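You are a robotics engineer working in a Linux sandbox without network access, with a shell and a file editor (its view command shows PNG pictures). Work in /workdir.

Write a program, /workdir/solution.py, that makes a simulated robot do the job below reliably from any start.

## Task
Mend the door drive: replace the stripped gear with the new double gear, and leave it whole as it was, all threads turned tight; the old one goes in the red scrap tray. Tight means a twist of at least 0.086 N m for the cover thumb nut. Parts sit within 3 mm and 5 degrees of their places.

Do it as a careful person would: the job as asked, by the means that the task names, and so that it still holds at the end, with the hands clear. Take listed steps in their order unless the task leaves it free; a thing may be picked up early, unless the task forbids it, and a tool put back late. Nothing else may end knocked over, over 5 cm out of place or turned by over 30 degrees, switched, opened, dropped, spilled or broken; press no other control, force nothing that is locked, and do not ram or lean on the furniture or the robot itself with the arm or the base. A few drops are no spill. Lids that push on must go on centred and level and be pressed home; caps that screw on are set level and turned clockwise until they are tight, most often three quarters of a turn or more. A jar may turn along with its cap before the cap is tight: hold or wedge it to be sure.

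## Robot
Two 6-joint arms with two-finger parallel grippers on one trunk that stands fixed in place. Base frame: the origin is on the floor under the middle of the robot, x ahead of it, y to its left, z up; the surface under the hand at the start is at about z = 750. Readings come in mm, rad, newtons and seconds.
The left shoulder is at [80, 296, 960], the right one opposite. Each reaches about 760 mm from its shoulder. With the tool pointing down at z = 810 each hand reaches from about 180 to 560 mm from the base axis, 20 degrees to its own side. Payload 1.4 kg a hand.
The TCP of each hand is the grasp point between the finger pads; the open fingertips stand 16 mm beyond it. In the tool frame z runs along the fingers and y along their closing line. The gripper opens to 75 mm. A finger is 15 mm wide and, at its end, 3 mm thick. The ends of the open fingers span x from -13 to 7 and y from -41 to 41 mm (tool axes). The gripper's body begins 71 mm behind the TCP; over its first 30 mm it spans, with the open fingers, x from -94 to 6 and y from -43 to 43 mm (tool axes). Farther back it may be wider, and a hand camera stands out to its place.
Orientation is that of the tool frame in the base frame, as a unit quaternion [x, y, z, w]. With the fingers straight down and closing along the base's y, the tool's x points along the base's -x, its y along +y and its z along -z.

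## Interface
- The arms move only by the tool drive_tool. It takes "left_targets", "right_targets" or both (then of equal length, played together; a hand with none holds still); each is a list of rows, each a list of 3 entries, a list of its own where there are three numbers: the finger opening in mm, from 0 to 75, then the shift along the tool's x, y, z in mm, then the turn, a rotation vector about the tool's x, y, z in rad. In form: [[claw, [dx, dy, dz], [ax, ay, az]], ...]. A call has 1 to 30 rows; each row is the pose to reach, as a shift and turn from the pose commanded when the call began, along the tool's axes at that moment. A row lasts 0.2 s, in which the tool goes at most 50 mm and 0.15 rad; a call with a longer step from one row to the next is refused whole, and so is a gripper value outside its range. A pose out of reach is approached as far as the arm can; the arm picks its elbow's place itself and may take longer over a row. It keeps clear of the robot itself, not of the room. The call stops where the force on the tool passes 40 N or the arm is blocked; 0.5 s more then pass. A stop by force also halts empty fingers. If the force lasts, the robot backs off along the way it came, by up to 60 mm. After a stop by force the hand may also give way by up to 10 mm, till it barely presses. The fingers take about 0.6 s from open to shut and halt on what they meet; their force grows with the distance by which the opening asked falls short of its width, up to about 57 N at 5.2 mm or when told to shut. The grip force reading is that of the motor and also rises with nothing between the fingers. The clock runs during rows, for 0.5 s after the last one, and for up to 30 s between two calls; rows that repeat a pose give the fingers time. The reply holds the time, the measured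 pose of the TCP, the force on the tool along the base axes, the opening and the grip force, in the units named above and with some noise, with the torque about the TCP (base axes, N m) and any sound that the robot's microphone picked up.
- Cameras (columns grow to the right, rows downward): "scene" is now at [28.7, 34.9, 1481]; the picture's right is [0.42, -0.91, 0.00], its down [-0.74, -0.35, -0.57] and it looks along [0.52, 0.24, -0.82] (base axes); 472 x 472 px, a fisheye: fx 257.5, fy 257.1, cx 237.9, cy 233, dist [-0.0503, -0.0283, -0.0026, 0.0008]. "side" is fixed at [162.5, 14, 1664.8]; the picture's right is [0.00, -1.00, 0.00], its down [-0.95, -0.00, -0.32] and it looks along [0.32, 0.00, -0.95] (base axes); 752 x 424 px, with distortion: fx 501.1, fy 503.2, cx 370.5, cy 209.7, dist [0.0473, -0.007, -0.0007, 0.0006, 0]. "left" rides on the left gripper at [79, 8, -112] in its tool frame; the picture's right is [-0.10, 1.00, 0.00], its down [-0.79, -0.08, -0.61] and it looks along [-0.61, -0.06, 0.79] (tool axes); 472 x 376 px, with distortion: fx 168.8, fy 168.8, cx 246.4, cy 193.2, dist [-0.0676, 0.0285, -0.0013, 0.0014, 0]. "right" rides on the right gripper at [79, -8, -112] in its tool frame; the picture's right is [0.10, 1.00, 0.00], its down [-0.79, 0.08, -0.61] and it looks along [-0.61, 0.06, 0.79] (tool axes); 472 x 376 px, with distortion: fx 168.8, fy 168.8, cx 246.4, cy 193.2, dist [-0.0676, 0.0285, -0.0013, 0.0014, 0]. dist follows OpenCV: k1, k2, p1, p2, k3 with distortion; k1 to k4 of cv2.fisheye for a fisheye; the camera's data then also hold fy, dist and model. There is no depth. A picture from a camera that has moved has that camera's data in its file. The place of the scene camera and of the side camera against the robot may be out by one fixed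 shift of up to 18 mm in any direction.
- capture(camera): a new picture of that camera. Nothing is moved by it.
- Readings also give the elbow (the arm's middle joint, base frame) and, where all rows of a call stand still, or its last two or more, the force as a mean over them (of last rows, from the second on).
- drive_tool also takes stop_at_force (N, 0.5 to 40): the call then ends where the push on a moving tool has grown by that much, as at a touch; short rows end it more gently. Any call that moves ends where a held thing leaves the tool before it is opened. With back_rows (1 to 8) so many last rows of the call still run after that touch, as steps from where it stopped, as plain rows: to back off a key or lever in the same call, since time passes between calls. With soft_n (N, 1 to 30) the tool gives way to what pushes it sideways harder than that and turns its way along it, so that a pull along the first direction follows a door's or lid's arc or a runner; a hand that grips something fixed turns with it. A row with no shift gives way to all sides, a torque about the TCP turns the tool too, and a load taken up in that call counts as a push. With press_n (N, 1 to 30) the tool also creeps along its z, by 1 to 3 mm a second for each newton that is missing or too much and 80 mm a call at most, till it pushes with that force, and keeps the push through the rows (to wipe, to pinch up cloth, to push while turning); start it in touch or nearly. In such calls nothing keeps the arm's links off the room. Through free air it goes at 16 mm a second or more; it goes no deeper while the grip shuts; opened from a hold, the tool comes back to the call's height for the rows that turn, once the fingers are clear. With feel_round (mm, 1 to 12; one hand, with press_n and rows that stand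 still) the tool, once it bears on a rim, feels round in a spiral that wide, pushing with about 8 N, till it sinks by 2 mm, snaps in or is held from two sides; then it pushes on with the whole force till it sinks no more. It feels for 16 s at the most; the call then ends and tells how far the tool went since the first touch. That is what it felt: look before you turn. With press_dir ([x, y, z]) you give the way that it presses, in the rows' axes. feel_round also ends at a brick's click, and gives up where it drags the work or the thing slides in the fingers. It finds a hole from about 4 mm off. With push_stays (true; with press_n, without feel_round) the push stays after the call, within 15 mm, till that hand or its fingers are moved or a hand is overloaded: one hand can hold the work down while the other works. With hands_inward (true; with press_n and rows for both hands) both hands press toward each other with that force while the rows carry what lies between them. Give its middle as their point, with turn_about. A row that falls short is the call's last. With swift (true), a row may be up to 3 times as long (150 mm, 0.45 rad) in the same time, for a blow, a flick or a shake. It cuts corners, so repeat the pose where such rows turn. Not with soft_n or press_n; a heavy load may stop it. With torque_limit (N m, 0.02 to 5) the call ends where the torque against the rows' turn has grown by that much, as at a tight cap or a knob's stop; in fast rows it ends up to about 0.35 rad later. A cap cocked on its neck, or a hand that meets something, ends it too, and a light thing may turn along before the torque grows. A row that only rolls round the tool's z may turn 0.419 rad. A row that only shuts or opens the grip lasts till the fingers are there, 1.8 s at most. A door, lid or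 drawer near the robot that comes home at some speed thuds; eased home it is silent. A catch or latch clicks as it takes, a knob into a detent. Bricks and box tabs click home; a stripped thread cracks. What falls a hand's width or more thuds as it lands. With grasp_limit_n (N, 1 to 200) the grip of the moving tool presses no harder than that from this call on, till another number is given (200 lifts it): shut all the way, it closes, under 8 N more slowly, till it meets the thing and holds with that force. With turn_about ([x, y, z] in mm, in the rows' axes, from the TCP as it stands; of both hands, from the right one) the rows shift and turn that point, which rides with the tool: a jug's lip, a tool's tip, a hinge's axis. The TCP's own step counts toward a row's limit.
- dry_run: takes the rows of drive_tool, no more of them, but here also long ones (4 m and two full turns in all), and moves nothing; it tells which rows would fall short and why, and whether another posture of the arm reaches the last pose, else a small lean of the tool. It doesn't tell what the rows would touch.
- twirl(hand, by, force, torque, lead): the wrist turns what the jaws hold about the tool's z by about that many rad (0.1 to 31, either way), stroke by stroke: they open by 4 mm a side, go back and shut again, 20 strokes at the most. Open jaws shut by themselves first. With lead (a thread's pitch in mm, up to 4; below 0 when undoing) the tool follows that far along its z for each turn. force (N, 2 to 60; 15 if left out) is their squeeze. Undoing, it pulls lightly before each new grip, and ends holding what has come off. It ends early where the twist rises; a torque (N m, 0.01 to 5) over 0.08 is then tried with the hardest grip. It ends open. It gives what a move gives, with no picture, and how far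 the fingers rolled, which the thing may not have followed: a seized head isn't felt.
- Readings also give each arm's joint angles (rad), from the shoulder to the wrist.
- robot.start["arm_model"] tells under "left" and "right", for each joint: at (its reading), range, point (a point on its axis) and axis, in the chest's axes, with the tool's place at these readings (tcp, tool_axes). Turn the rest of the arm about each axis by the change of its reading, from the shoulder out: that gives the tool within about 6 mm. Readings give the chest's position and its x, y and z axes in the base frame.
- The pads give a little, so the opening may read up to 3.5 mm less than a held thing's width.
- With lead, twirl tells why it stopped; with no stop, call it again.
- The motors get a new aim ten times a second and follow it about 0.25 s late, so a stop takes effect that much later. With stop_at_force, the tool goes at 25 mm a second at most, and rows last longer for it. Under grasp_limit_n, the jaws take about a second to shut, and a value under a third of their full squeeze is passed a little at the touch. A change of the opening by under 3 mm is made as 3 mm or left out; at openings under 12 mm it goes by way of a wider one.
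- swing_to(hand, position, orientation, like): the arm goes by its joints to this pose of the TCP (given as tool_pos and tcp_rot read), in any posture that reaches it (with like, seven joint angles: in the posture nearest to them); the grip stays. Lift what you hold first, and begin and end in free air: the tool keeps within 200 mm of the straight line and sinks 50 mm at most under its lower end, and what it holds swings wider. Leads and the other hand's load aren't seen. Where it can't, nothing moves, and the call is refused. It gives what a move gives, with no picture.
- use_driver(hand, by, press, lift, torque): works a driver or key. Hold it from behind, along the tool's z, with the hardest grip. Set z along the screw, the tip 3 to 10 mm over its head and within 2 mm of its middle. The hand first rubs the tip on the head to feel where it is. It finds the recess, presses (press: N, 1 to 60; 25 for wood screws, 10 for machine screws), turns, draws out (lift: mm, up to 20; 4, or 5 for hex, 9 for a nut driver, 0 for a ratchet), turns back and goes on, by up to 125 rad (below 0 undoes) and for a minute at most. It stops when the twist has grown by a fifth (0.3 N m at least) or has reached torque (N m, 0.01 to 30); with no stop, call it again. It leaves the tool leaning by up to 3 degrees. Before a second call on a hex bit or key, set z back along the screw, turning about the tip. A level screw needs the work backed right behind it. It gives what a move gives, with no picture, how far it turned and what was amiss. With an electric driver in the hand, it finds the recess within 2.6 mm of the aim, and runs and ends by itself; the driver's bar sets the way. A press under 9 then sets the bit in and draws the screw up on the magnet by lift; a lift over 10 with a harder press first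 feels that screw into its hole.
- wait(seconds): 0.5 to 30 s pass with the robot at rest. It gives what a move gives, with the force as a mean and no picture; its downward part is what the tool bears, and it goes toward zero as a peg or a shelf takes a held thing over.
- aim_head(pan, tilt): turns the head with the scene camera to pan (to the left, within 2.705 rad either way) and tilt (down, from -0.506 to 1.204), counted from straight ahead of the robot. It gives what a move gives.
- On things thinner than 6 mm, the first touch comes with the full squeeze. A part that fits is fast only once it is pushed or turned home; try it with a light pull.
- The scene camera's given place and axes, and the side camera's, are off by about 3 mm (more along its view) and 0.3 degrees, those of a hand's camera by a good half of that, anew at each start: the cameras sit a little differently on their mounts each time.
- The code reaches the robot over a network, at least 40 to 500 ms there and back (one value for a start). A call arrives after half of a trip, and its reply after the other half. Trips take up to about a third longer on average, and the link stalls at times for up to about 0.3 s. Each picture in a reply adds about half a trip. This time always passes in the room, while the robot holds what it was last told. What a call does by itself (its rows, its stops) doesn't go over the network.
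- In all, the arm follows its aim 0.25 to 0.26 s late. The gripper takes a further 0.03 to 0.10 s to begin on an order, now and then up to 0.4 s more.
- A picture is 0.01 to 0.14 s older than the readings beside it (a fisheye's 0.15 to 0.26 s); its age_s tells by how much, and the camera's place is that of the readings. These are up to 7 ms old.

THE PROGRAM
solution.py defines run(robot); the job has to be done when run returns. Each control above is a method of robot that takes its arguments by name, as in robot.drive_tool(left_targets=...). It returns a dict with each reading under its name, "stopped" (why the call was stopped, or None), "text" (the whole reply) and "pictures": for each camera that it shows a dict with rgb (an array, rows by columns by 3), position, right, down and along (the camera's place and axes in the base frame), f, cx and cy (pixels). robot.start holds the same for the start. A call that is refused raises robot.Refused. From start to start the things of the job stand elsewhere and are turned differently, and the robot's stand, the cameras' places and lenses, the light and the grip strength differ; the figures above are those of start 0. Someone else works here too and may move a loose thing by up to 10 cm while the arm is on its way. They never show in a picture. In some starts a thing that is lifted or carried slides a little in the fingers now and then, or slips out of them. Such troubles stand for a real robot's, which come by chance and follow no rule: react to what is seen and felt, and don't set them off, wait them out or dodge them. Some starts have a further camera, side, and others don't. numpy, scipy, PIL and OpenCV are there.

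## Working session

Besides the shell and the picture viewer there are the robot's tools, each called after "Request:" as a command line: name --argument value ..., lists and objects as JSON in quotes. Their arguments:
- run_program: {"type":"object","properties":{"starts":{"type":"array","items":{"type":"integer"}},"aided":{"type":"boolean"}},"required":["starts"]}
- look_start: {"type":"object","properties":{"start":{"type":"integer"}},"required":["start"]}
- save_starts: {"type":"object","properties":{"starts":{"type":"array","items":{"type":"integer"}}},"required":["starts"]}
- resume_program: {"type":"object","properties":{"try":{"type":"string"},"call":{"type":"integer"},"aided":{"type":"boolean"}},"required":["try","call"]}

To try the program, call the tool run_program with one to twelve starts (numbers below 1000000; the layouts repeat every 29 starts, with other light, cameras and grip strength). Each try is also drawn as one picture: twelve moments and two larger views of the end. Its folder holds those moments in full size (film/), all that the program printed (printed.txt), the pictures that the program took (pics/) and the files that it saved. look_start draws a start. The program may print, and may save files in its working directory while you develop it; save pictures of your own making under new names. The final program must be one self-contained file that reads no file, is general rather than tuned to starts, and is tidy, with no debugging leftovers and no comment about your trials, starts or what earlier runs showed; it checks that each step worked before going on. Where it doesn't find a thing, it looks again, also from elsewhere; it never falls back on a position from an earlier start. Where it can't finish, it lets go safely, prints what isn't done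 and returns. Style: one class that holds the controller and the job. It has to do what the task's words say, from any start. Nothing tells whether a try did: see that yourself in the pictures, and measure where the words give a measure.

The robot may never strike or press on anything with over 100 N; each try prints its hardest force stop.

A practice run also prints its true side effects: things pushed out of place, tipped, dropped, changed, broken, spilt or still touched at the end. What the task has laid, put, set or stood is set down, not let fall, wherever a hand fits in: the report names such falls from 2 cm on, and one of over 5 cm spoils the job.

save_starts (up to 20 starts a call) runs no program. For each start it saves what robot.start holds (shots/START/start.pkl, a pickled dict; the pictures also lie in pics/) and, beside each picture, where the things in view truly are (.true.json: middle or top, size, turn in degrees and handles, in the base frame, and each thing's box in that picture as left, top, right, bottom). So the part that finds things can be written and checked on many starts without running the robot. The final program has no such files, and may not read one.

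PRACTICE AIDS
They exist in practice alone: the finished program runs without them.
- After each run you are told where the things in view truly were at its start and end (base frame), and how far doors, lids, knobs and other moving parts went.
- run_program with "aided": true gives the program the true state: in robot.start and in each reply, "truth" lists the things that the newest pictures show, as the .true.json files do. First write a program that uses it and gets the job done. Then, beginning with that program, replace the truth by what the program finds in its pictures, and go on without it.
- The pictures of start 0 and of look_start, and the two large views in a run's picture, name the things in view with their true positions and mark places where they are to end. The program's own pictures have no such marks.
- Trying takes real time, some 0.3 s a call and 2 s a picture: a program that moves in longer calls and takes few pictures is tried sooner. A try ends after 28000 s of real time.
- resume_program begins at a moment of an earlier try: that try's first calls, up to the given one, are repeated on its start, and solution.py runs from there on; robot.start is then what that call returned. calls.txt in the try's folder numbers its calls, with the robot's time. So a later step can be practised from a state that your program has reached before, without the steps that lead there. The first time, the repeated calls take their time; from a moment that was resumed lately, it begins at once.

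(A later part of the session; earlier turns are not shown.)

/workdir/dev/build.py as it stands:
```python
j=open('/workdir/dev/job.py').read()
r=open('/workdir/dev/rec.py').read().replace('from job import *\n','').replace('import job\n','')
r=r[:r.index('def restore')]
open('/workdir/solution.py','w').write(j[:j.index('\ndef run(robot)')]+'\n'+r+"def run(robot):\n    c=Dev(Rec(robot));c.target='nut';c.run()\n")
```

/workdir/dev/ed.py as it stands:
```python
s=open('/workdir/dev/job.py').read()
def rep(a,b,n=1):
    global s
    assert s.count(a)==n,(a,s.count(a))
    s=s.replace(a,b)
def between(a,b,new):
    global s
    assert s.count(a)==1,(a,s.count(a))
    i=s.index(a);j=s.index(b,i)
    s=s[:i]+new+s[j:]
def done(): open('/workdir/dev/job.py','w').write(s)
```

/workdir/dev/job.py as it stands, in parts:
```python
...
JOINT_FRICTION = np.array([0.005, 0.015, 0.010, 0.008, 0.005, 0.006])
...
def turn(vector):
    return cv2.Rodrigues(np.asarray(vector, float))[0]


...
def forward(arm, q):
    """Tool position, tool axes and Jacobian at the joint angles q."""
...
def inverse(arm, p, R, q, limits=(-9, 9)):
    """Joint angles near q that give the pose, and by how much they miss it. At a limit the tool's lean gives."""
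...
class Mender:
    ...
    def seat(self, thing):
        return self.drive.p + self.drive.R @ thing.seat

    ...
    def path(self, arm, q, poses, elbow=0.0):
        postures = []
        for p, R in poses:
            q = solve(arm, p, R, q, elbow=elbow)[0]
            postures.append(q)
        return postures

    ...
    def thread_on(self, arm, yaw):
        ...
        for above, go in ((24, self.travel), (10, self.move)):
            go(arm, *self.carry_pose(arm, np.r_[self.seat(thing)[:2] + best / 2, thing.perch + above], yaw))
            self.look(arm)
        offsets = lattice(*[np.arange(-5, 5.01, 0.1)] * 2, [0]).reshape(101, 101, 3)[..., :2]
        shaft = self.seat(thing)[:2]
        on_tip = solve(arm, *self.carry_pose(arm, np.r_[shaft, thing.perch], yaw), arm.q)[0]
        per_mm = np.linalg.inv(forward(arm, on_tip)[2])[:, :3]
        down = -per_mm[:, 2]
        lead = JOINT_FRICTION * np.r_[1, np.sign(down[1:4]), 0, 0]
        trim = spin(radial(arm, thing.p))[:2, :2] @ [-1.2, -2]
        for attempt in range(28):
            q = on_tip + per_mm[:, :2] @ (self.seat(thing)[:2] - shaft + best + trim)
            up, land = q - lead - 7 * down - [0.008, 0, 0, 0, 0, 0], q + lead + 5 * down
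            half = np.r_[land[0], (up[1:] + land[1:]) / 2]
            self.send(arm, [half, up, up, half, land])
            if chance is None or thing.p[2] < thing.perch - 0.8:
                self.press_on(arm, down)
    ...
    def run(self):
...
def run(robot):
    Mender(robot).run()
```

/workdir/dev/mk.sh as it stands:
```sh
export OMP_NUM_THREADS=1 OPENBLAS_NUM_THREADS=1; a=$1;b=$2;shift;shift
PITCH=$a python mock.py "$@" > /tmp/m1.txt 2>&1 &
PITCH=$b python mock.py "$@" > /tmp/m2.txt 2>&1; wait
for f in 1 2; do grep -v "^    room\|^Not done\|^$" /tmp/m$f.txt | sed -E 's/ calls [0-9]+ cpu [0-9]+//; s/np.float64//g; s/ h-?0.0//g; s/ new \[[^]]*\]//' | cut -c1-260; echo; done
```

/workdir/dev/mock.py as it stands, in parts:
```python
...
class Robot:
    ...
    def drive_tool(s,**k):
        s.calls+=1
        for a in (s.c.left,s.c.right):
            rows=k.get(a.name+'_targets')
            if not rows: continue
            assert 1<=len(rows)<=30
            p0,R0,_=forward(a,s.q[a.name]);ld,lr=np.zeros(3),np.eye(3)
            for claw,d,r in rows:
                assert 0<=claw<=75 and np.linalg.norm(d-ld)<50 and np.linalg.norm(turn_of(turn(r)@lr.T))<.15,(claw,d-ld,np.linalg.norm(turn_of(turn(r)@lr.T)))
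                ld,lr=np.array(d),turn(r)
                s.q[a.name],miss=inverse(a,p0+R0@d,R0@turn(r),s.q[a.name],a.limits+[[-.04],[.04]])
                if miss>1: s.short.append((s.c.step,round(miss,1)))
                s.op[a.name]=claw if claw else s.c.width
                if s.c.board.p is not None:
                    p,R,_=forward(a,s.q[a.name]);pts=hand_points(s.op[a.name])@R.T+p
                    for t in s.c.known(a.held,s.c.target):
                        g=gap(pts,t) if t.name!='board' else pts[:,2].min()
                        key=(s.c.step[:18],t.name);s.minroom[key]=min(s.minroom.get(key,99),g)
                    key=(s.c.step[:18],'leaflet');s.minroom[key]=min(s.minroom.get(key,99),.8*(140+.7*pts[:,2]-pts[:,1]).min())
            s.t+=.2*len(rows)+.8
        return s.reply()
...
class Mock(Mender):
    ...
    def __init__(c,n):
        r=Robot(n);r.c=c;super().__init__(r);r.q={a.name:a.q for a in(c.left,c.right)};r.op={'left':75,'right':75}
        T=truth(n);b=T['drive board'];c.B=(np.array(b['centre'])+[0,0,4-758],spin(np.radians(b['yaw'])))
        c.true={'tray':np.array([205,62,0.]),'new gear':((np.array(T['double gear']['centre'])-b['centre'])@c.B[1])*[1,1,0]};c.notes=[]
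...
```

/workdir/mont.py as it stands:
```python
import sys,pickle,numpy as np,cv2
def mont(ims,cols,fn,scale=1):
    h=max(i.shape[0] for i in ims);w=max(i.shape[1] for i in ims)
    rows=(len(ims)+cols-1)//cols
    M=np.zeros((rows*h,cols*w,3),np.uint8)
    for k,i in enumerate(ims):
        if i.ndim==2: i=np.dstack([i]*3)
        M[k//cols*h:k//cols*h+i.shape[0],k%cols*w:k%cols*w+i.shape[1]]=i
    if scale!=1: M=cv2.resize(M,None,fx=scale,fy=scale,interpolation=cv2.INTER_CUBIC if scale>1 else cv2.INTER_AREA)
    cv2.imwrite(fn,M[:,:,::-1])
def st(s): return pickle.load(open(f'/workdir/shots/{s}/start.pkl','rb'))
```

```bash
cd /workdir/dev; cat > /tmp/dbg.py <<'E'
import sys;sys.path.insert(0,'/workdir/dev')
import mock
from mock import *
class D(Mock):
    def look(c,arm,in_touch=False):
        v=super().look(arm,in_touch)
        f=sys._getframe(1)
        if f.f_code.co_name=='thread_on' and 'trim' in f.f_locals:
            L=f.f_locals;print('   ',L['attempt'],'trim',L['trim'],'best',L['best'],'miss',arm.held.p-c.seat(arm.held)*[1,1,0]-[0,0,arm.held.perch],'down',np.round(L['down']*1000,1))
        return v
    def thread_on(c,arm,yaw):
        r=super().thread_on(arm,yaw);print('  thread',r,arm.held.p,arm.q);sys.exit()
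c=D(int(sys.argv[1]));c.run();print(c.notes)
E
PITCH=-0.06 OMP_NUM_THREADS=1 timeout 500 python /tmp/dbg.py 16 | cut -c1-220 | head -50
```

```text
Done: find the drive.
Done: take off the nut.
Done: take off the cover.
Done: take out the output gear.
Done: take out the stripped gear.
    0 trim [ 1.4 -1.9] best [-1.   3.3] miss [ 3.2  1.8 -9.4] down [ 0.  -0.3  4.5 -4.2  0.  -0. ]
    1 trim [-2.8 -0.3] best [-1.   3.3] miss [-1.   3.3 -9.4] down [ 0.  -0.3  4.5 -4.2  0.  -0. ]
    2 trim [-2.8 -0.3] best [-0. -0.] miss [ 0.   0.1 -0.4] down [ 0.  -0.3  4.5 -4.2  0.  -0. ]
    3 trim [-2.8 -0.4] best [-0.3 -0.5] miss [-0.3 -0.5 -0.4] down [ 0.  -0.3  4.5 -4.2  0.  -0. ]
    4 trim [-2.8 -0.4] best [0.7 0.2] miss [ 0.7  0.3 -0.4] down [ 0.  -0.3  4.5 -4.2  0.  -0. ]
    5 trim [-2.8 -0.4] best [-0.6  0.6] miss [-0.6  0.6 -0.4] down [ 0.  -0.3  4.5 -4.2  0.  -0. ]
    6 trim [-2.8 -0.4] best [ 0.6 -0.8] miss [ 0.6 -0.9 -0.4] down [ 0.  -0.3  4.5 -4.2  0.  -0. ]
    7 trim [-2.8 -0.4] best [-1.1 -0.3] miss [-1.1 -0.3 -0.4] down [ 0.  -0.3  4.5 -4.2  0.  -0. ]
    8 trim [-2.8 -0.4] best [0.3 1.1] miss [ 0.4  1.2 -0.4] down [ 0.  -0.3  4.5 -4.2  0.  -0. ]
    9 trim [-2.8 -0.4] best [ 1.3 -0.2] miss [ 1.3 -0.2 -0.4] down [ 0.  -0.3  4.5 -4.2  0.  -0. ]
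    10 trim [-2.8 -0.4] best [-0.4 -1.3] miss [-0.5 -1.5 -0.5] down [ 0.  -0.3  4.5 -4.2  0.  -0. ]
    11 trim [-2.8 -0.3] best [-1.1  0.8] miss [-1.1  0.9 -0.4] down [ 0.  -0.3  4.5 -4.2  0.  -0. ]
    12 trim [-2.8 -0.4] best [1.3 0.9] miss [ 1.3  1.  -0.4] down [ 0.  -0.3  4.5 -4.2  0.  -0. ]
    13 trim [-2.9 -0.4] best [ 0.7 -1.4] miss [ 0.6 -1.5 -0.5] down [ 0.  -0.3  4.5 -4.2  0.  -0. ]
    14 trim [-2.8 -0.4] best [-0.3  1.5] miss [-0.2  1.6 -0.4] down [ 0.  -0.3  4.5 -4.2  0.  -0. ]
    15 trim [-2.8 -0.4] best [-1.6 -0.1] miss [-1.6 -0.2 -0.4] down [ 0.  -0.3  4.5 -4.2  0.  -0. ]
    16 trim [-2.8 -0.4] best [ 0.1 -0. ] miss [ 0.1  0.  -0.4] down [ 0.  -0.3  4.5 -4.2  0.  -0. ]
    17 trim [-2.8 -0.4] best [-1.3 -1.3] miss [-1.4 -1.5 -0.5] down [ 0.  -0.3  4.5 -4.2  0.  -0. ]
    18 trim [-2.8 -0.3] best [ 1.6 -0.9] miss [ 1.6 -0.8 -0.4] down [ 0.  -0.3  4.5 -4.2  0.  -0. ]
    19 trim [-2.8 -0.3] best [-1.8  0.9] miss [-1.8  1.  -0.4] down [ 0.  -0.3  4.5 -4.2  0.  -0. ]
    20 trim [-2.8 -0.4] best [2.  0.4] miss [ 2.   0.5 -0.4] down [ 0.  -0.3  4.5 -4.2  0.  -0. ]
    21 trim [-2.9 -0.4] best [0.8 1.9] miss [ 0.8  2.  -0.4] down [ 0.  -0.3  4.5 -4.2  0.  -0. ]
    22 trim [-2.9 -0.5] best [-0.3 -0.9] miss [-0.4 -1.1 -0.5] down [ 0.  -0.3  4.5 -4.2  0.  -0. ]
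    23 trim [-2.8 -0.4] best [-1.1  2. ] miss [-1.1  2.1 -0.4] down [ 0.  -0.3  4.5 -4.2  0.  -0. ]
    24 trim [-2.9 -0.4] best [0.2 0.8] miss [ 0.2  0.8 -0.4] down [ 0.  -0.3  4.5 -4.2  0.  -0. ]
    25 trim [-2.9 -0.4] best [-0.  -2.4] miss [-0.1 -2.7 -0.5] down [ 0.  -0.3  4.5 -4.2  0.  -0. ]
    26 trim [-2.8 -0.3] best [ 1.5 -1.9] miss [ 1.5 -1.9 -0.5] down [ 0.  -0.3  4.5 -4.2  0.  -0. ]
    27 trim [-2.8 -0.3] best [-2.3 -0.6] miss [-2.3 -0.6 -0.5] down [ 0.  -0.3  4.5 -4.2  0.  -0. ]
  thread False [-27.9  28.   77. ] [ 0.4  1.   0.7  1.4  1.4 -1.2]
```

```bash
cd /workdir/dev; cat > /tmp/e.py <<'E'
from ed import *
rep("lead = JOINT_FRICTION * np.r_[1, np.sign(down[1:4]), 0, 0]","lead = JOINT_FRICTION * np.r_[1, 1, np.sign(down[2:4]), 0, 0]")
done()
E
PYTHONPATH=. python /tmp/e.py
python - <<'E'
s=open('/workdir/dev/mock.py').read()
s=s.replace("p0,R0,_=forward(a,s.q[a.name]);ld","p0,R0,_=forward(a,s.aim[a.name]);ld")
s=s.replace("s.q[a.name],miss=inverse(a,p0+R0@d,R0@turn(r),s.q[a.name],a.limits+[[-.04],[.04]])","s.aim[a.name],miss=inverse(a,p0+R0@d,R0@turn(r),s.aim[a.name],a.limits+[[-.04],[.04]]);s.q[a.name]=np.clip(s.q[a.name],s.aim[a.name]-.85*JOINT_FRICTION,s.aim[a.name]+.85*JOINT_FRICTION)")
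s=s.replace("r.op={'left'","r.aim=dict(r.q);r.op={'left'")
open('/workdir/dev/mock.py','w').write(s)
E
time bash mk.sh -0.06 0.13 16 26 3 15 24 21 17 20 18 9
```

```text
16 t 805 nut l12 @-141,23 cov l12 @8,-79 out l12 @-141,83 old l12 @131,-65 new h0.6 l33 @-219,75 new h0.2 l12 out h0.2 l19 cov l12 nut l19 old h2.2 l19 @209,53
26 t 782 nut l12 @-141,23 cov l12 @-92,-79 out l12 @-141,83 old l12 @111,-65 new l12 out h0.2 l19 cov l12 nut l19 old h2.2 l19 @209,53
3 t 690 nut l12 @-141,63 cov l12 @8,-79 out l12 @-201,83 old l12 @-129,-75 new l12 out l12 cov l12 nut l12 old h2.6 l26 @208,52
15 t 721 nut l12 @-141,23 cov l12 @8,-79 out l12 @-141,83 old l12 @-129,-65 new l12 out l12 cov l12 nut l12 old h1.7 l19 @201,53
24 t 721 nut l12 @-141,23 cov l12 @8,-79 out l12 @-141,83 old l12 @-129,-65 new l12 out l12 cov l12 nut l12 old h1.7 l19 @201,53
21 t 706 nut l12 @-141,23 cov l12 @8,-79 out l12 @-141,83 old l12 @-129,-65 new l12 out l12 cov l12 nut l12 old h1.8 l19 @200,53
17 t 692 nut l12 @-131,33 cov l12 @8,-79 out l12 @-181,83 old l12 @131,-65 new h0.4 l6 @-109,-55 new h-0.7 l12 out l12 cov l12 nut l12 old h1.4 l19 @202,52
20 t 697 nut l12 @-131,23 cov l12 @8,-79 out l12 @-141,83 old l12 @131,-65 new h0.7 l6 @-219,55 new h-0.5 l12 out l12 cov l12 nut l12 old h1.4 l19 @202,52
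18 t 665 nut l12 @-141,23 cov l12 @8,-79 out l12 @-141,83 old l12 @-129,-65 new l12 out l12 cov l12 nut l12 old h1.8 l19 @202,53
9 t 661 nut l12 @-141,23 cov l12 @78,-79 out l12 @-141,83 old l12 @-129,-65 new l12 out l12 cov l12 nut l12 old h1.8 l19 @202,53

16 t 662 nut l12 @-141,23 cov l12 @8,-79 out l12 @-141,83 old l12 @131,-65 new h0.8 l19 out l12 cov l12 nut l12 old h2.2 l19 @209,53
26 t 661 nut l12 @-141,23 cov l12 @-92,-79 out l12 @-141,83 old l12 @111,-65 new l12 out l12 cov l12 nut l12 old h2.2 l19 @209,53
3 t 667 nut l12 @-141,63 cov l12 @8,-79 out l12 @-201,83 old l12 @-129,-75 new l12 out l12 cov l12 nut l12 old h2.6 l19 @208,52
15 t 665 nut l12 @-141,23 cov l12 @8,-79 out l12 @-141,83 old l12 @-129,-65 new l12 out l12 cov l12 nut l12 old h1.7 l19 @201,53
24 t 666 nut l12 @-141,23 cov l12 @8,-79 out l12 @-141,83 old l12 @-129,-65 new l12 out l12 cov l12 nut l12 old h1.7 l19 @201,53
21 t 663 nut l12 @-141,23 cov l12 @8,-79 out l12 @-141,83 old l12 @-129,-65 new l12 out l12 cov l12 nut l12 old h1.8 l19 @200,53
17 t 734 nut l12 @-131,43 cov l12 @8,-79 out l12 @129,-57 old l12 @121,5 new h-2.6 l33 @121,75 new l12 out l12 cov l12 nut l12 old h1.4 l19 @202,52
20 t 717 nut l12 @-131,43 cov l12 @8,-79 out l12 @129,-57 old l12 @121,5 new h0.7 l0 @121,65 new l12 out l12 cov l12 nut l12 old h1.4 l19 @202,52
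18 t 666 nut l12 @-141,23 cov l12 @8,-79 out l12 @-141,83 old l12 @-129,-65 new l12 out l12 cov l12 nut l12 old h1.8 l19 @202,53
9 t 662 nut l12 @-141,23 cov l12 @78,-79 out l12 @-141,83 old l12 @-129,-65 new l12 out l12 cov l12 nut l12 old h1.8 l19 @202,53

real	2m17.283s
user	4m28.645s
sys	0m0.251s
```

```bash
cd /workdir/dev; time bash mk.sh 0 0.06 0 1 2 4 5 6 7 8 10 11 12 13 14 16 17 19 20 22 23 25 26 27 28 | grep -v "nut l12 @-141,23 cov l12 @8,-79 out l12 @-141,83 old l12 @-129,-65 new l12 out l12 cov l12 nut l12 old h1.. l19 @...,5.$"; cp job.py snap/job_022.py; python build.py; wc -l ../solution.py
```

```text
0 t 665 nut l12 @-141,23 cov l12 @8,-79 out l12 @-201,13 old l12 @-129,-65 new l12 out l12 cov l12 nut l12 old h1.8 l19 @202,53
1 t 663 nut l12 @-131,33 cov l12 @8,-79 out l12 @129,-57 old l12 @-129,75 new l12 out l12 cov l12 nut h-1.2 l12 old h1.9 l19 @202,52
2 t 660 nut l12 @-31,-67 cov l12 @78,-79 out l12 @-131,83 old l12 @-129,25 new h-0.4 l12 out l12 cov l12 nut l12 old h1.9 l19 @202,52
4 t 664 nut l12 @-141,23 cov l12 @8,-79 out l12 @-201,43 old l12 @-129,-65 new l12 out l12 cov l12 nut l12 old h1.8 l19 @200,53
5 t 667 nut l12 @-131,23 cov l12 @8,-79 out l12 @-181,-27 old l12 @-119,-65 new l12 out l12 cov l12 nut l12 old h1.7 l19 @201,53
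7 t 664 nut l12 @-131,13 cov l12 @8,-79 out l12 @-191,-7 old l12 @-119,-65 new l12 out l12 cov l12 nut l12 old h1.7 l19 @200,53
8 t 661 nut l12 @-31,-67 cov l12 @78,-79 out l12 @119,83 old l12 @121,-15 new h-0.1 l12 out l12 cov l12 nut l12 old h1.4 l19 @202,52
10 t 659 nut l12 @-141,23 cov l12 @98,-79 out l12 @-141,83 old l12 @-99,-55 new l12 out l12 cov l12 nut l12 old h1.8 l19 @201,53
12 t 662 nut l12 @-141,23 cov l12 @8,-79 out l12 @-141,83 old l12 @-129,-65 new h-0.3 l12 out l12 cov l12 nut l12 old h1.8 l19 @202,53
13 t 662 nut l12 @-141,23 cov l12 @8,-79 out l12 @-181,83 old l12 @-129,-65 new l12 out l12 cov l12 nut l12 old h1.8 l19 @200,53
14 t 664 nut l12 @-141,23 cov l12 @8,-79 out l12 @-201,43 old l12 @-129,-65 new l12 out l12 cov l12 nut l12 old h1.8 l19 @200,53
16 t 684 nut l12 @-141,23 cov l12 @8,-79 out l12 @-141,83 old l12 @131,-65 new h0.8 l26 @-219,75 new h0.2 l12 out l12 cov l12 nut l12 old h2.2 l19 @209,53
17 t 690 nut l12 @-131,33 cov l12 @8,-79 out l12 @-181,83 old l12 @131,-65 new h0.4 l0 @-129,-25 new h-0.6 l12 out l12 cov l12 nut l12 old h1.4 l19 @202,52
19 t 663 nut l12 @-141,23 cov l12 @8,-79 out l12 @-141,83 old l12 @-129,-65 new l12 out l12 cov l12 nut l12 old h2.6 l19 @207,52
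20 t 689 nut l12 @-131,33 cov l12 @8,-79 out l12 @-181,83 old l12 @131,-65 new h0.7 l0 @-129,-25 new h-0.6 l12 out l12 cov l12 nut l12 old h1.4 l19 @202,52
22 t 664 nut l12 @-141,23 cov l12 @8,-79 out l12 @-141,83 old l12 @-129,-65 new l12 out l12 cov l12 nut l12 old h2.6 l19 @207,52
23 t 663 nut l12 @-141,23 cov l12 @8,-79 out l12 @-201,83 old l12 @-129,-65 new l12 out l12 cov l12 nut l12 old h1.8 l19 @202,53
26 t 662 nut l12 @-141,23 cov l12 @-92,-79 out l12 @-141,83 old l12 @111,-65 new l12 out l12 cov l12 nut l12 old h2.2 l19 @209,53
27 t 661 nut l12 @-131,23 cov l12 @8,-79 out l12 @-141,83 old l12 @-119,-65 new h-0.1 l12 out l12 cov l12 nut l12 old h1.7 l19 @200,53
28 t 663 nut l12 @-141,43 cov l12 @8,-79 out l12 @-201,83 old l12 @-209,5 new l12 out l12 cov l12 nut l12 old h2.0 l19 @202,53

0 t 664 nut l12 @-141,23 cov l12 @8,-79 out l12 @-201,13 old l12 @-129,-65 new l12 out l12 cov l12 nut l12 old h1.8 l19 @202,53
1 t 663 nut l12 @-131,33 cov l12 @8,-79 out l12 @129,-57 old l12 @-129,75 new h-0.2 l12 out l12 cov l12 nut h-1.2 l12 old h1.9 l19 @202,52
2 t 659 nut l12 @-31,-67 cov l12 @78,-79 out l12 @-131,83 old l12 @-129,25 new h-0.4 l12 out l12 cov l12 nut l12 old h1.9 l19 @202,52
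4 t 663 nut l12 @-141,23 cov l12 @8,-79 out l12 @-201,43 old l12 @-129,-65 new l12 out l12 cov l12 nut l12 old h1.8 l19 @200,53
5 t 667 nut l12 @-131,23 cov l12 @8,-79 out l12 @-181,-27 old l12 @-119,-65 new l12 out l12 cov l12 nut l12 old h1.7 l19 @201,53
7 t 663 nut l12 @-131,13 cov l12 @8,-79 out l12 @-191,-7 old l12 @-119,-65 new l12 out l12 cov l12 nut l12 old h1.7 l19 @200,53
8 t 660 nut l12 @-31,-67 cov l12 @78,-79 out l12 @119,83 old l12 @121,-15 new h-0.1 l12 out l12 cov l12 nut l12 old h1.4 l19 @202,52
10 t 659 nut l12 @-141,23 cov l12 @108,-79 out l12 @-141,83 old l12 @-99,-55 new l12 out l12 cov l12 nut l12 old h1.8 l19 @201,53
12 t 662 nut l12 @-141,23 cov l12 @8,-79 out l12 @-141,83 old l12 @-129,-65 new h-0.3 l12 out l12 cov l12 nut l12 old h1.8 l19 @202,53
13 t 661 nut l12 @-141,23 cov l12 @8,-79 out l12 @-181,83 old l12 @-129,-65 new l12 out l12 cov l12 nut l12 old h1.8 l19 @200,53
14 t 663 nut l12 @-141,23 cov l12 @8,-79 out l12 @-201,43 old l12 @-129,-65 new l12 out l12 cov l12 nut l12 old h1.8 l19 @200,53
16 t 684 nut l12 @-141,23 cov l12 @8,-79 out l12 @-141,83 old l12 @131,-65 new h0.4 l26 @-219,75 new h0.2 l12 out l12 cov l12 nut l12 old h2.2 l19 @209,53
17 t 689 nut l12 @-131,33 cov l12 @8,-79 out l12 @-181,83 old l12 @131,-65 new h0.4 l0 @-129,-25 new h-0.6 l12 out l12 cov l12 nut l12 old h1.4 l19 @202,52
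19 t 663 nut l12 @-141,23 cov l12 @8,-79 out l12 @-141,83 old l12 @-129,-65 new l12 out l12 cov l12 nut l12 old h2.6 l19 @207,52
20 t 688 nut l12 @-131,33 cov l12 @8,-79 out l12 @-181,83 old l12 @131,-65 new h0.7 l0 @-129,-25 new h-0.6 l12 out l12 cov l12 nut l12 old h1.4 l19 @202,52
22 t 663 nut l12 @-141,23 cov l12 @8,-79 out l12 @-141,83 old l12 @-129,-65 new l12 out l12 cov l12 nut l12 old h2.6 l19 @207,52
23 t 663 nut l12 @-141,23 cov l12 @8,-79 out l12 @-201,83 old l12 @-129,-65 new l12 out l12 cov l12 nut l12 old h1.8 l19 @202,53
26 t 662 nut l12 @-141,23 cov l12 @-92,-79 out l12 @-141,83 old l12 @111,-65 new l12 out l12 cov l12 nut l12 old h2.2 l19 @209,53
27 t 661 nut l12 @-131,23 cov l12 @8,-79 out l12 @-141,83 old l12 @-119,-65 new h-0.1 l12 out l12 cov l12 nut l12 old h1.7 l19 @200,53
28 t 663 nut l12 @-141,43 cov l12 @8,-79 out l12 @-201,83 old l12 @-209,5 new l12 out l12 cov l12 nut l12 old h2.0 l19 @202,53

1529 ../solution.py
real	4m26.690s
user	8m47.858s
sys	0m0.356s
```

Request:
run_program --starts '[103,50,104,53]' --aided true

```text
start 103: the program ran to its end; ended at 911 s after 508 calls; force stops 0; side effects: none; picture: runs/022_start103/film.png
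truly, at the start (base frame, mm): double gear middle [602.0, 88.0, 770.0], turned -123.0 degrees; drive cover middle [515.0, 90.0, 808.0], turned -90.0 degrees; cover thumb nut middle [515.0, 90.0, 831.0], turned -90.0 degrees; red scrap tray top [547.0, -115.0, 762.0], turned -90.0 degrees; drive board middle [485.0, 90.0, 754.0], turned -90.0 degrees; door drive middle [515.0, 90.0, 796.0], turned -90.0 degrees; scrap tray middle [547.0, -115.0, 767.0], turned -90.0 degrees
truly, at the end (base frame, mm): double gear middle [501.0, 116.0, 806.0], turned -166.0 degrees; drive cover middle [503.0, 92.0, 808.0], turned -87.0 degrees; cover thumb nut middle [503.0, 91.0, 831.0], turned -111.0 degrees; stripped gear middle [542.0, -118.0, 774.0], turned -122.0 degrees; red scrap tray top [547.0, -115.0, 762.0], turned -90.0 degrees; door drive middle [503.0, 91.0, 796.0], turned -87.0 degrees; drive board middle [485.0, 90.0, 754.0], turned -90.0 degrees
truly, parts that move: tester switch slides from 0 (shut) to 12 (open) mm: 0 at the start, 0 to 0 on the way, 0 at the end; battery lid turns from 0 (shut) to 115 (open) degrees: -0 at the start, -0 to -0 on the way, -0 at the end; bit case lid turns from 0 (shut) to 125 (open) degrees: -0 at the start, -0 to -0 on the way, -0 at the end
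Done: find the drive.
Done: take off the nut.
Done: take off the cover.
Done: take out the output gear.
Done: take out the stripped gear.
Done: fit the new gear.
Done: fit the output gear.
Done: fit the cover.
The nut took 6.3 turns, against 6.6 to undo it, and 0.14 N m.
Done: screw the nut tight.
Done: put the stripped gear in the tray.

start 50: the program ran to its end; ended at 935 s after 475 calls; force stops 0; side effects: none; picture: runs/022_start50/film.png
truly, at the start (base frame, mm): double gear middle [288.0, 204.0, 770.0], turned 141.0 degrees; drive cover middle [442.0, 4.0, 808.0], turned -45.0 degrees; cover thumb nut middle [442.0, 4.0, 831.0], turned -45.0 degrees; red scrap tray top [610.0, -119.0, 762.0], turned -45.0 degrees; drive board middle [421.0, -18.0, 754.0], turned -45.0 degrees; door drive middle [442.0, 4.0, 796.0], turned -45.0 degrees; drive leaflet middle [615.0, 149.0, 886.0], turned -45.0 degrees; tester switch middle [221.0, 439.0, 777.0], slid to 0.0 (shut 0.0, open 12.0); polish tin lid middle [350.0, 428.0, 766.0], turned -45.0 degrees; scrap tray middle [610.0, -119.0, 767.0], turned -45.0 degrees; polish tin middle [350.0, 428.0, 759.0], turned -45.0 degrees; lamp tester middle [222.0, 463.0, 764.0], turned -45.0 degrees; battery lid middle [200.0, 474.0, 773.0], turned to -0.0 degrees (shut 0.0, open 115.0)
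truly, at the end (base frame, mm): double gear middle [424.0, 22.0, 806.0], turned 140.0 degrees; drive cover middle [441.0, 5.0, 808.0], turned -45.0 degrees; cover thumb nut middle [442.0, 4.0, 831.0], turned -175.0 degrees; stripped gear middle [604.0, -122.0, 774.0], turned -83.0 degrees; red scrap tray top [610.0, -118.0, 762.0], turned -45.0 degrees; tester switch middle [221.0, 439.0, 777.0], slid to 0.0 (shut 0.0, open 12.0); battery lid middle [200.0, 474.0, 773.0], turned to -0.0 degrees (shut 0.0, open 115.0); lamp tester middle [222.0, 463.0, 764.0], turned -45.0 degrees; polish tin lid middle [350.0, 428.0, 766.0], turned -45.0 degrees; polish tin middle [350.0, 428.0, 759.0], turned -45.0 degrees; turntable key middle [303.0, 565.0, 767.0], slid to -0.0 (shut 0.0, open 2.0); model bonnet middle [103.0, 535.0, 754.0], turned -45.0 degrees; turntable plate middle [353.0, 615.0, 780.0], turned to 0.0 degrees (shut 0.0, open 360.0); rechargeable cell middle [186.0, 627.0, 757.0], turned -45.0 degrees; turntable middle [344.0, 606.0, 763.0], turned -45.0 degrees; rechargeable cell middle [172.0, 641.0, 757.0], turned -45.0 degrees
truly, parts that move: tester switch slides from 0 (shut) to 12 (open) mm: 0 at the start, 0 to 0 on the way, 0 at the end; battery lid turns from 0 (shut) to 115 (open) degrees: -0 at the start, -0 to -0 on the way, -0 at the end; turntable key slides from 0 (shut) to 2 (open) mm: -0 at the start, -0 to -0 on the way, -0 at the end; turntable plate turns from 0 (shut) to 360 (open) degrees: 0 at the start, 0 to 0 on the way, 0 at the end
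Done: find the drive.
Done: take off the nut.
Done: take off the cover.
Done: take out the output gear.
Done: take out the stripped gear.
Done: fit the new gear.
Done: fit the output gear.
the cover slipped out of the fingers
Done: fit the cover.
The nut took 6.1 turns, against 6.0 to undo it, and 0.13 N m.
Done: screw the nut tight.
Done: put the stripped gear in the tray.

start 104: the program ran to its end; ended at 830 s after 418 calls; force stops 0; side effects: none; picture: runs/022_start104/film.png
truly, at the start (base frame, mm): double gear middle [208.0, 160.0, 770.0], turned -30.0 degrees; drive cover middle [371.0, 74.0, 808.0], turned -45.0 degrees; cover thumb nut middle [371.0, 74.0, 831.0], turned -45.0 degrees; red scrap tray top [539.0, -48.0, 762.0], turned -45.0 degrees; drive leaflet middle [544.0, 219.0, 886.0], turned -45.0 degrees; door drive middle [371.0, 74.0, 796.0], turned -45.0 degrees; drive board middle [350.0, 53.0, 754.0], turned -45.0 degrees; scrap tray middle [539.0, -48.0, 767.0], turned -45.0 degrees; polish tin lid middle [279.0, 499.0, 766.0], turned -45.0 degrees; polish tin middle [279.0, 499.0, 759.0], turned -45.0 degrees; craft mat middle [636.0, 283.0, 751.0], turned -45.0 degrees; tester switch middle [150.0, 510.0, 777.0], slid to 0.0 (shut 0.0, open 12.0); lamp tester middle [151.0, 533.0, 764.0], turned -45.0 degrees; screwdriver middle [547.0, 489.0, 762.0], turned -6.0 degrees; tweezer leg middle [478.0, 567.0, 756.0], turned to -0.0 degrees (shut 0.0, open 2.0); battery lid middle [130.0, 545.0, 773.0], turned to -0.0 degrees (shut 0.0, open 115.0)
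truly, at the end (base frame, mm): double gear middle [352.0, 93.0, 806.0], turned -9.0 degrees; drive cover middle [371.0, 76.0, 808.0], turned -45.0 degrees; cover thumb nut middle [370.0, 76.0, 831.0], turned -101.0 degrees; stripped gear middle [536.0, -52.0, 774.0], turned -81.0 degrees; red scrap tray top [539.0, -48.0, 762.0], turned -45.0 degrees; polish tin lid middle [279.0, 499.0, 766.0], turned -45.0 degrees; tester switch middle [150.0, 510.0, 777.0], slid to 0.0 (shut 0.0, open 12.0); polish tin middle [279.0, 499.0, 759.0], turned -45.0 degrees; lamp tester middle [151.0, 533.0, 764.0], turned -45.0 degrees; battery lid middle [130.0, 545.0, 773.0], turned to -0.0 degrees (shut 0.0, open 115.0); drive leaflet middle [544.0, 219.0, 886.0], turned -45.0 degrees; model bonnet middle [32.0, 605.0, 754.0], turned -45.0 degrees; turntable plate middle [283.0, 686.0, 780.0], turned to 0.0 degrees (shut 0.0, open 360.0); door drive middle [370.0, 76.0, 796.0], turned -45.0 degrees; turntable middle [273.0, 677.0, 763.0], turned -45.0 degrees; drive board middle [350.0, 53.0, 754.0], turned -45.0 degrees
truly, parts that move: tester switch slides from 0 (shut) to 12 (open) mm: 0 at the start, 0 to 0 on the way, 0 at the end; tweezer leg turns from 0 (shut) to 2 (open) degrees: -0 at the start, -0 to -0 on the way, -0 at the end; battery lid turns from 0 (shut) to 115 (open) degrees: -0 at the start, -0 to -0 on the way, -0 at the end; bit case lid turns from 0 (shut) to 125 (open) degrees: -0 at the start, -0 to -0 on the way, -0 at the end; turntable plate turns from 0 (shut) to 360 (open) degrees: 0 at the start, 0 to 0 on the way, 0 at the end
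Done: find the drive.
Done: take off the nut.
Done: take off the cover.
Done: take out the output gear.
Done: take out the stripped gear.
Done: fit the new gear.
Done: fit the output gear.
Done: fit the cover.
The nut took 6.1 turns, against 6.0 to undo it, and 0.13 N m.
Done: screw the nut tight.
Done: put the stripped gear in the tray.

start 53: the program ran to its end; ended at 887 s after 568 calls; force stops 0; side effects: none; picture: runs/022_start53/film.png
truly, at the start (base frame, mm): double gear middle [334.0, 246.0, 770.0], turned -135.0 degrees; drive cover middle [477.0, 39.0, 808.0], turned -45.0 degrees; cover thumb nut middle [477.0, 39.0, 831.0], turned -45.0 degrees; red scrap tray top [645.0, -83.0, 762.0], turned -45.0 degrees; door drive middle [477.0, 39.0, 796.0], turned -45.0 degrees; drive board middle [456.0, 18.0, 754.0], turned -45.0 degrees; drive leaflet middle [650.0, 184.0, 886.0], turned -45.0 degrees; tester switch middle [256.0, 474.0, 777.0], slid to 0.0 (shut 0.0, open 12.0); polish tin lid middle [385.0, 463.0, 766.0], turned -45.0 degrees; polish tin middle [385.0, 463.0, 759.0], turned -45.0 degrees; lamp tester middle [257.0, 498.0, 764.0], turned -45.0 degrees; battery lid middle [236.0, 510.0, 773.0], turned to -0.0 degrees (shut 0.0, open 115.0); scrap tray middle [645.0, -83.0, 767.0], turned -45.0 degrees
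truly, at the end (base frame, mm): double gear middle [455.0, 61.0, 806.0], turned -133.0 degrees; drive cover middle [473.0, 44.0, 808.0], turned -45.0 degrees; cover thumb nut middle [473.0, 43.0, 831.0], turned 178.0 degrees; stripped gear middle [639.0, -79.0, 774.0], turned -77.0 degrees; red scrap tray top [646.0, -83.0, 762.0], turned -45.0 degrees; tester switch middle [256.0, 474.0, 777.0], slid to 0.0 (shut 0.0, open 12.0); battery lid middle [236.0, 510.0, 773.0], turned to -0.0 degrees (shut 0.0, open 115.0); lamp tester middle [257.0, 498.0, 764.0], turned -45.0 degrees; polish tin lid middle [385.0, 463.0, 766.0], turned -45.0 degrees; polish tin middle [385.0, 463.0, 759.0], turned -45.0 degrees; model bonnet middle [138.0, 570.0, 754.0], turned -45.0 degrees; turntable key middle [338.0, 600.0, 767.0], slid to -0.0 (shut 0.0, open 2.0); rechargeable cell middle [222.0, 662.0, 757.0], turned -45.0 degrees; rechargeable cell middle [207.0, 676.0, 757.0], turned -45.0 degrees; model roof panel middle [82.0, 646.0, 758.0], turned -45.0 degrees; turntable plate middle [389.0, 651.0, 780.0], turned to 0.0 degrees (shut 0.0, open 360.0)
truly, parts that move: tester switch slides from 0 (shut) to 12 (open) mm: 0 at the start, 0 to 0 on the way, 0 at the end; battery lid turns from 0 (shut) to 115 (open) degrees: -0 at the start, -0 to -0 on the way, -0 at the end; turntable key slides from 0 (shut) to 2 (open) mm: -0 at the start, -0 to -0 on the way, -0 at the end; turntable plate turns from 0 (shut) to 360 (open) degrees: 0 at the start, 0 to 0 on the way, 0 at the end
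Done: find the drive.
Done: take off the nut.
Done: take off the cover.
Done: take out the output gear.
Done: take out the stripped gear.
Done: fit the new gear.
Done: fit the output gear.
Done: fit the cover.
The nut took 6.2 turns, against 6.0 to undo it, and 0.19 N m.
Done: screw the nut tight.
Done: put the stripped gear in the tray.
```

```bash
cd /workdir; cat dev/rec.py | head -100; cat dev/lg.sh
```

```text
"""dev wrapper: logs calls, truth and views"""
import sys,os,pickle,time,traceback,numpy as np
np.set_printoptions(precision=1,suppress=True,linewidth=220)
from job import *
import job
NAMES={'nut':('cover thumb nut',6.5),'cover':('drive cover',17),'output gear':('output gear',9),'old gear':('stripped gear',12.5),'new gear':('double gear',12.5),'drive':('door drive',38),'tray':('scrap tray',9)}
LOG=[None]
def log(*a):
    if LOG[0] is None: LOG[0]=open('log.txt','a')
    print(*a,file=LOG[0],flush=True)
class Rec:
    def __init__(s,robot,n=0): s._r=robot;s.start=robot.start;s.Refused=robot.Refused;s.n=n;s.truth={};s.fresh=set();s.t=0;s.last=robot.start;s.see(robot.start)
    def see(s,r):
        if r.get('pictures'): s.fresh=set();s.pic=list(r['pictures'].values())[0]['rgb']
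        for t in r.get('truth',[]) or []: s.truth[t['name']]=t;s.fresh.add(t['name'])
        s.t=r.get('time_s',s.t)
    def __getattr__(s,k):
        f=getattr(s._r,k)
        def g(**a):
            try: r=f(**a)
            except s.Refused as e: log('REFUSED',k,e);raise
            s.n+=1;s.see(r)
            if 'left_opening' in r: s.last=r
            if r.get('stopped'): log('   STOP',s.n,r['stopped'])
            for l in r['text'].split('\n'):
                if l.strip() and not l.startswith(('time_s','left_','right_','chest','head','stops so far','stopped in row','taken','left joints','right joints')): log('   TEXT',s.n,l[:300])
            return r
        return g
class Dev(Mender):
    moves=[];depth=0
    def T(c,name):
        k,h=NAMES[name];t=c.robot.truth
        if k not in t or 'drive board' not in t: return np.full(3,np.nan),np.nan,np.nan
        b=t['drive board'];B=spin(np.radians(b['yaw']))
        return (np.array(t[k]['centre'])-b['centre'])@B-[0,0,h+4],wrap(t[k]['yaw']-b['yaw'],360),t[k]['tilt']
    def rel(c,name):
        t=c.things[name];p,y,tl=c.T(name)
        if t.p is None: return f'{name} unknown, true {p}'
        return f"{name} est {t.p} {np.degrees(yaw_of(t.R)):.1f} true {p} {y:.0f} tilt {tl}{'' if NAMES[name][0] in c.robot.fresh else ' (old)'}"
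    def keep(c,v,tag,arm=None):
        d={k:getattr(v,k) for k in('p','R','f','c','dist','fisheye','free')};d['rgb']=c.robot.pic;d['prior']=getattr(v,'prior',None)
        d['truth']={n:c.T(n) for n in NAMES};d['things']={k:(None if t.p is None else t.p.copy(),t.R.copy(),t.mounted) for k,t in c.things.items()}
        if arm: d.update(arm=arm.name,opening=arm.opening,held=arm.held and arm.held.name,eye=(arm.eye,arm.eye_axes),q=arm.q,bend=bend(arm,arm.q),hold=getattr(arm,'hold',None))
        os.makedirs('views',exist_ok=True);pickle.dump(d,open(f'views/{c.robot.n:04d}_{tag}.pkl','wb'))
    def snap(c,arm):
        v=c.v=super().snap(arm);v.prior=(v.p,v.R);v.arm=arm;v.kept=False;return v
    def head_view(c):
        v=super().head_view();c.keep(v,'head');return v
    def look(c,arm,in_touch=False):
        a=c.pose(arm)[0];v=super().look(arm,in_touch);b,R=c.pose(arm);who=sys._getframe(1).f_code.co_name
        c.keep(c.v,who,arm);v.kept=True;name=arm.held.name if arm.held else getattr(c,'target',None)
        log(c.robot.n,'%.0fs'%c.robot.t,who,'G',b+R@arm.grasp,'h %.2f'%heading_of(R),'surp',b-a,'sh %.2f %.2f'%(c.v.share,c.v.drive_share),'' if v.placed else 'LOST','op',arm.opening,'|',c.rel(name) if name else '','| D',c.drive.p[:2],'%.1f'%np.degrees(yaw_of(c.drive.R)),c.T('drive')[0][:2],c.T('drive')[1])
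        return v
    def spot(c,view,thing,*a,**k):
        r=super().spot(view,thing,*a,**k);who=sys._getframe(1).f_code.co_name;x=''
        if not getattr(view,'kept',True):
            c.keep(view,who,view.arm);view.kept=True;b,R=c.pose(view.arm);x=f'{c.robot.n} {who} G {b+R@view.arm.grasp} op {view.arm.opening}'
        log('    spot',r,c.rel(thing.name),x);return r
    def gauge_hold(c,*a):
        r=super().gauge_hold(*a)
        if len(a)<2: log('    gauge',r)
        return r
    def move(c,arm,p,R,*a):
        r=super().move(arm,p,R,*a);who=sys._getframe(1).f_code.co_name;w2=sys._getframe(2).f_code.co_name
        if who=='set_down' or w2=='nut_is_free': log('    %s %d lag %.1f Fz %.1f z %.1f'%(who if who=='set_down' else 'pull',c.robot.n,c.pose(arm)[0][2]-p[2],arm.support,arm.held.p[2]))
        return r
    def send(c,arm,aims,**o):
        q0,a0=arm.q,arm.aim
        try: return super().send(arm,aims,**o)
        finally:
            r=c.robot.last;c.moves.append((c.robot.n,arm.name,sys._getframe(1).f_code.co_name,sys._getframe(2).f_code.co_name,q0,a0,np.array(aims),arm.q,r[arm.name+'_contact_force'],r[arm.name+'_ft_torque'],r[arm.name+'_finger_force'],arm.opening))
    def turn_nut(c,arm,b,*x,**k):
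        a=c.heading(arm);r=super().turn_nut(arm,b,*x,**k);log('    turn %.2f>%.2f got %.2f tw %.3f lag'%(a,b,c.heading(arm),arm.twist),(arm.aim-arm.q)*1e3,'op',arm.opening,'rise %.1f turns %.2f'%(c.nut.rise,c.turns));return r
    def gear_in_tray(c):
        r=super().gear_in_tray();log('    in tray',r);return r
    def tighten(c,*a):
        r=super().tighten(*a);log('    tighten',a[1:],r);return r
    def pick(c,arm,thing,*a,**k): c.target=thing.name;return super().pick(arm,thing,*a,**k)
    def save(c,name):
        pickle.dump({k:v for k,v in c.__dict__.items() if k not in('robot','v')}|{'truth':c.robot.truth},open(f'state_{name}.pkl','wb'));pickle.dump(c.moves,open('moves.pkl','wb'));log('SAVED',name,'at call',c.robot.n)
    def steps(c):
        def w(i,n,f):
            def g():
                log('=====',n)
                try: f()
                except Exception: log(traceback.format_exc());raise
                finally: c.save(str(i))
                log('   ',' | '.join(f'{k} {c.T(k)[0]} {c.T(k)[1]:.0f} {c.T(k)[2]}' for k in NAMES))
            return g
        return [(n,w(i,n,f)) for i,(n,f) in enumerate(super().steps())][getattr(c,'first',0):getattr(c,'upto',99)]
def restore(cls,robot,fn,n):
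    c=cls.__new__(cls);d=pickle.load(open(fn,'rb'));robot=Rec(robot,n);robot.truth=d.pop('truth')|robot.truth;c.__dict__.update(d);c.robot=robot;c.body.name='robot';c.body.shape=BODY;c.turns=d.get('turns',d.get('thread_turns'))
    for n,t in c.things.items(): vars(t).update(THINGS[n])
    c.take_readings(robot.start);return c
def start_no(): return int(os.getcwd().split('start')[-1])
#!/bin/bash
# lg.sh run from-pattern [n]
sed -n "/$2/,\$p" /workdir/runs/$1/log.txt | grep -vE '^SAVED|stops so far|TEXT [0-9]+ stopped in row' | sed -E 's/ +/ /g; s/\[ /[/g; s/ \]/]/g; s/ tilt 0//; s/ \| D .*//; s/; the commanded pose.*//; s/ op / o/; s/ surp / s/; s/ sh / /; s/(new|old|output) gear est/\1/; s/ est//' | head -${3:-60} | cut -c1-${4:-170}
```

View /workdir/runs/022_start103/film.png

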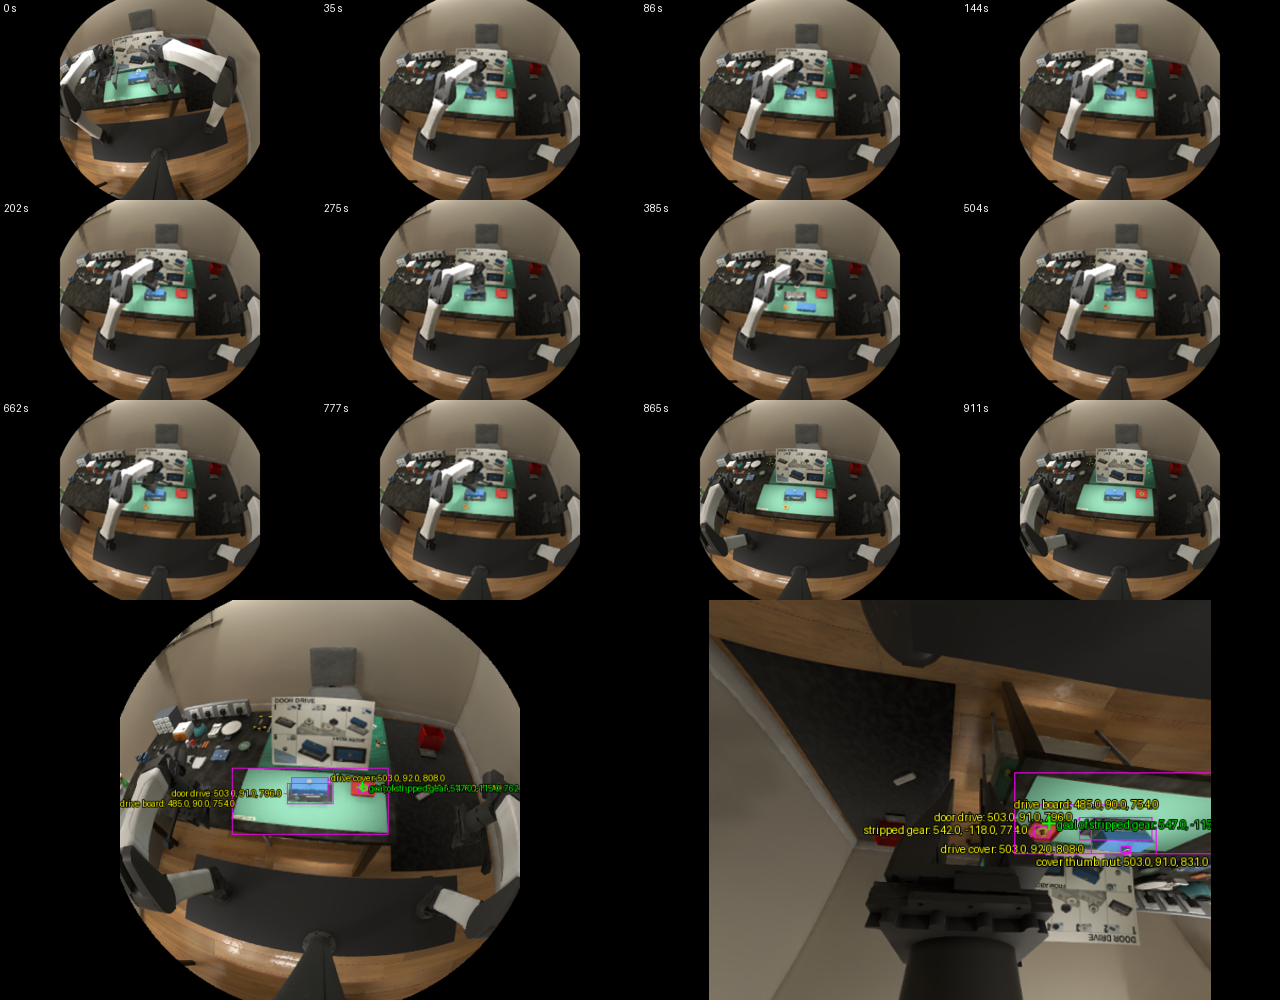

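```bash
cd /workdir; for s in 103 50 104 53; do echo "--- $s"; grep -E "^=====|LOST|STOP|gauge|TEXT" runs/022_start$s/log.txt | grep -v "stopped in row" | sed -E 's/ +/ /g' | cut -c1-130 | awk '/=====/{h=$0;next}{print substr(h,7,14) ":" $0}' | grep -v "the torque\|twist" | head -24; grep -E "thread_on" runs/022_start$s/log.txt | sed -E 's/.*\| ([a-z ]+) est.*/\1/' | uniq -c | tr '\n' ' '; echo; done; grep -E '\| D ' runs/022_start103/log.txt | sed -E 's/^([0-9]+) [0-9]+s ([a-z_]+) .*\| D/\1 \2/' | awk '{k=$(NF-2) $(NF-1) $NF; if(k!=p) print; p=k}' | sed -E 's/ +/ /g' | head -50
```

```text
--- 103
fit the new ge: gauge [-1. 0. 1.5]
fit the output: gauge [ 0.2 0. -0.2]
fit the cover: gauge [-0.1 -0. 0.1]
screw the nut : gauge [ 0.5 0. -0.6]
      4 new gear       6 output gear       5 cover       5 nut 
--- 50
fit the new ge: gauge [-0.6 0. 0.9]
fit the output: gauge [ 0.3 -0. -0.4]
fit the cover: gauge [-0. 0. 0.]
fit the cover: gauge [-0.3 0. 0.3]
screw the nut : gauge [ 1.2 -0.1 -1.5]
      4 new gear       8 output gear      10 cover       6 nut 
--- 104
fit the new ge: gauge [-1.1 0.1 1.8]
fit the output: gauge [ 1. -0.1 -1.4]
fit the cover: gauge [-0.3 0. 0.3]
screw the nut : gauge [ 1.1 -0.1 -1.4]
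      5 new gear       5 output gear       4 cover       8 nut 
--- 53
fit the new ge: gauge [-0.7 0. 1.1]
fit the new ge: gauge [-0.3 0. 0.5]
fit the new ge: gauge [-0.6 0. 0.9]
fit the output: gauge [-0. 0. 0.1]
fit the cover: gauge [-0.1 0. 0.1]
screw the nut : gauge [ 0.4 -0. -0.6]
     24 new gear       8 output gear       8 cover       8 nut 
6 overlook [ 2.7 29.8] 0.0 [ 0. 30.] 0.0
29 swing [ 2.1 28.1] 0.2 [ 0. 28.] 1.0
52 swing [ 2.1 25.6] 1.0 [-1. 25.] 1.0
56 grasp [ 2.1 24.7] 1.1 [ 0. 25.] 1.0
61 swing [ 2.1 24.3] 1.2 [-1. 24.] 2.0
68 swing [ 2.1 23.5] 1.3 [-1. 22.] 2.0
75 swing [ 2.2 22.9] 1.3 [-1. 21.] 2.0
91 swing [ 2.3 21.5] 1.9 [-1. 19.] 3.0
100 swing [ 2.6 20.6] 2.3 [-1. 18.] 3.0
```

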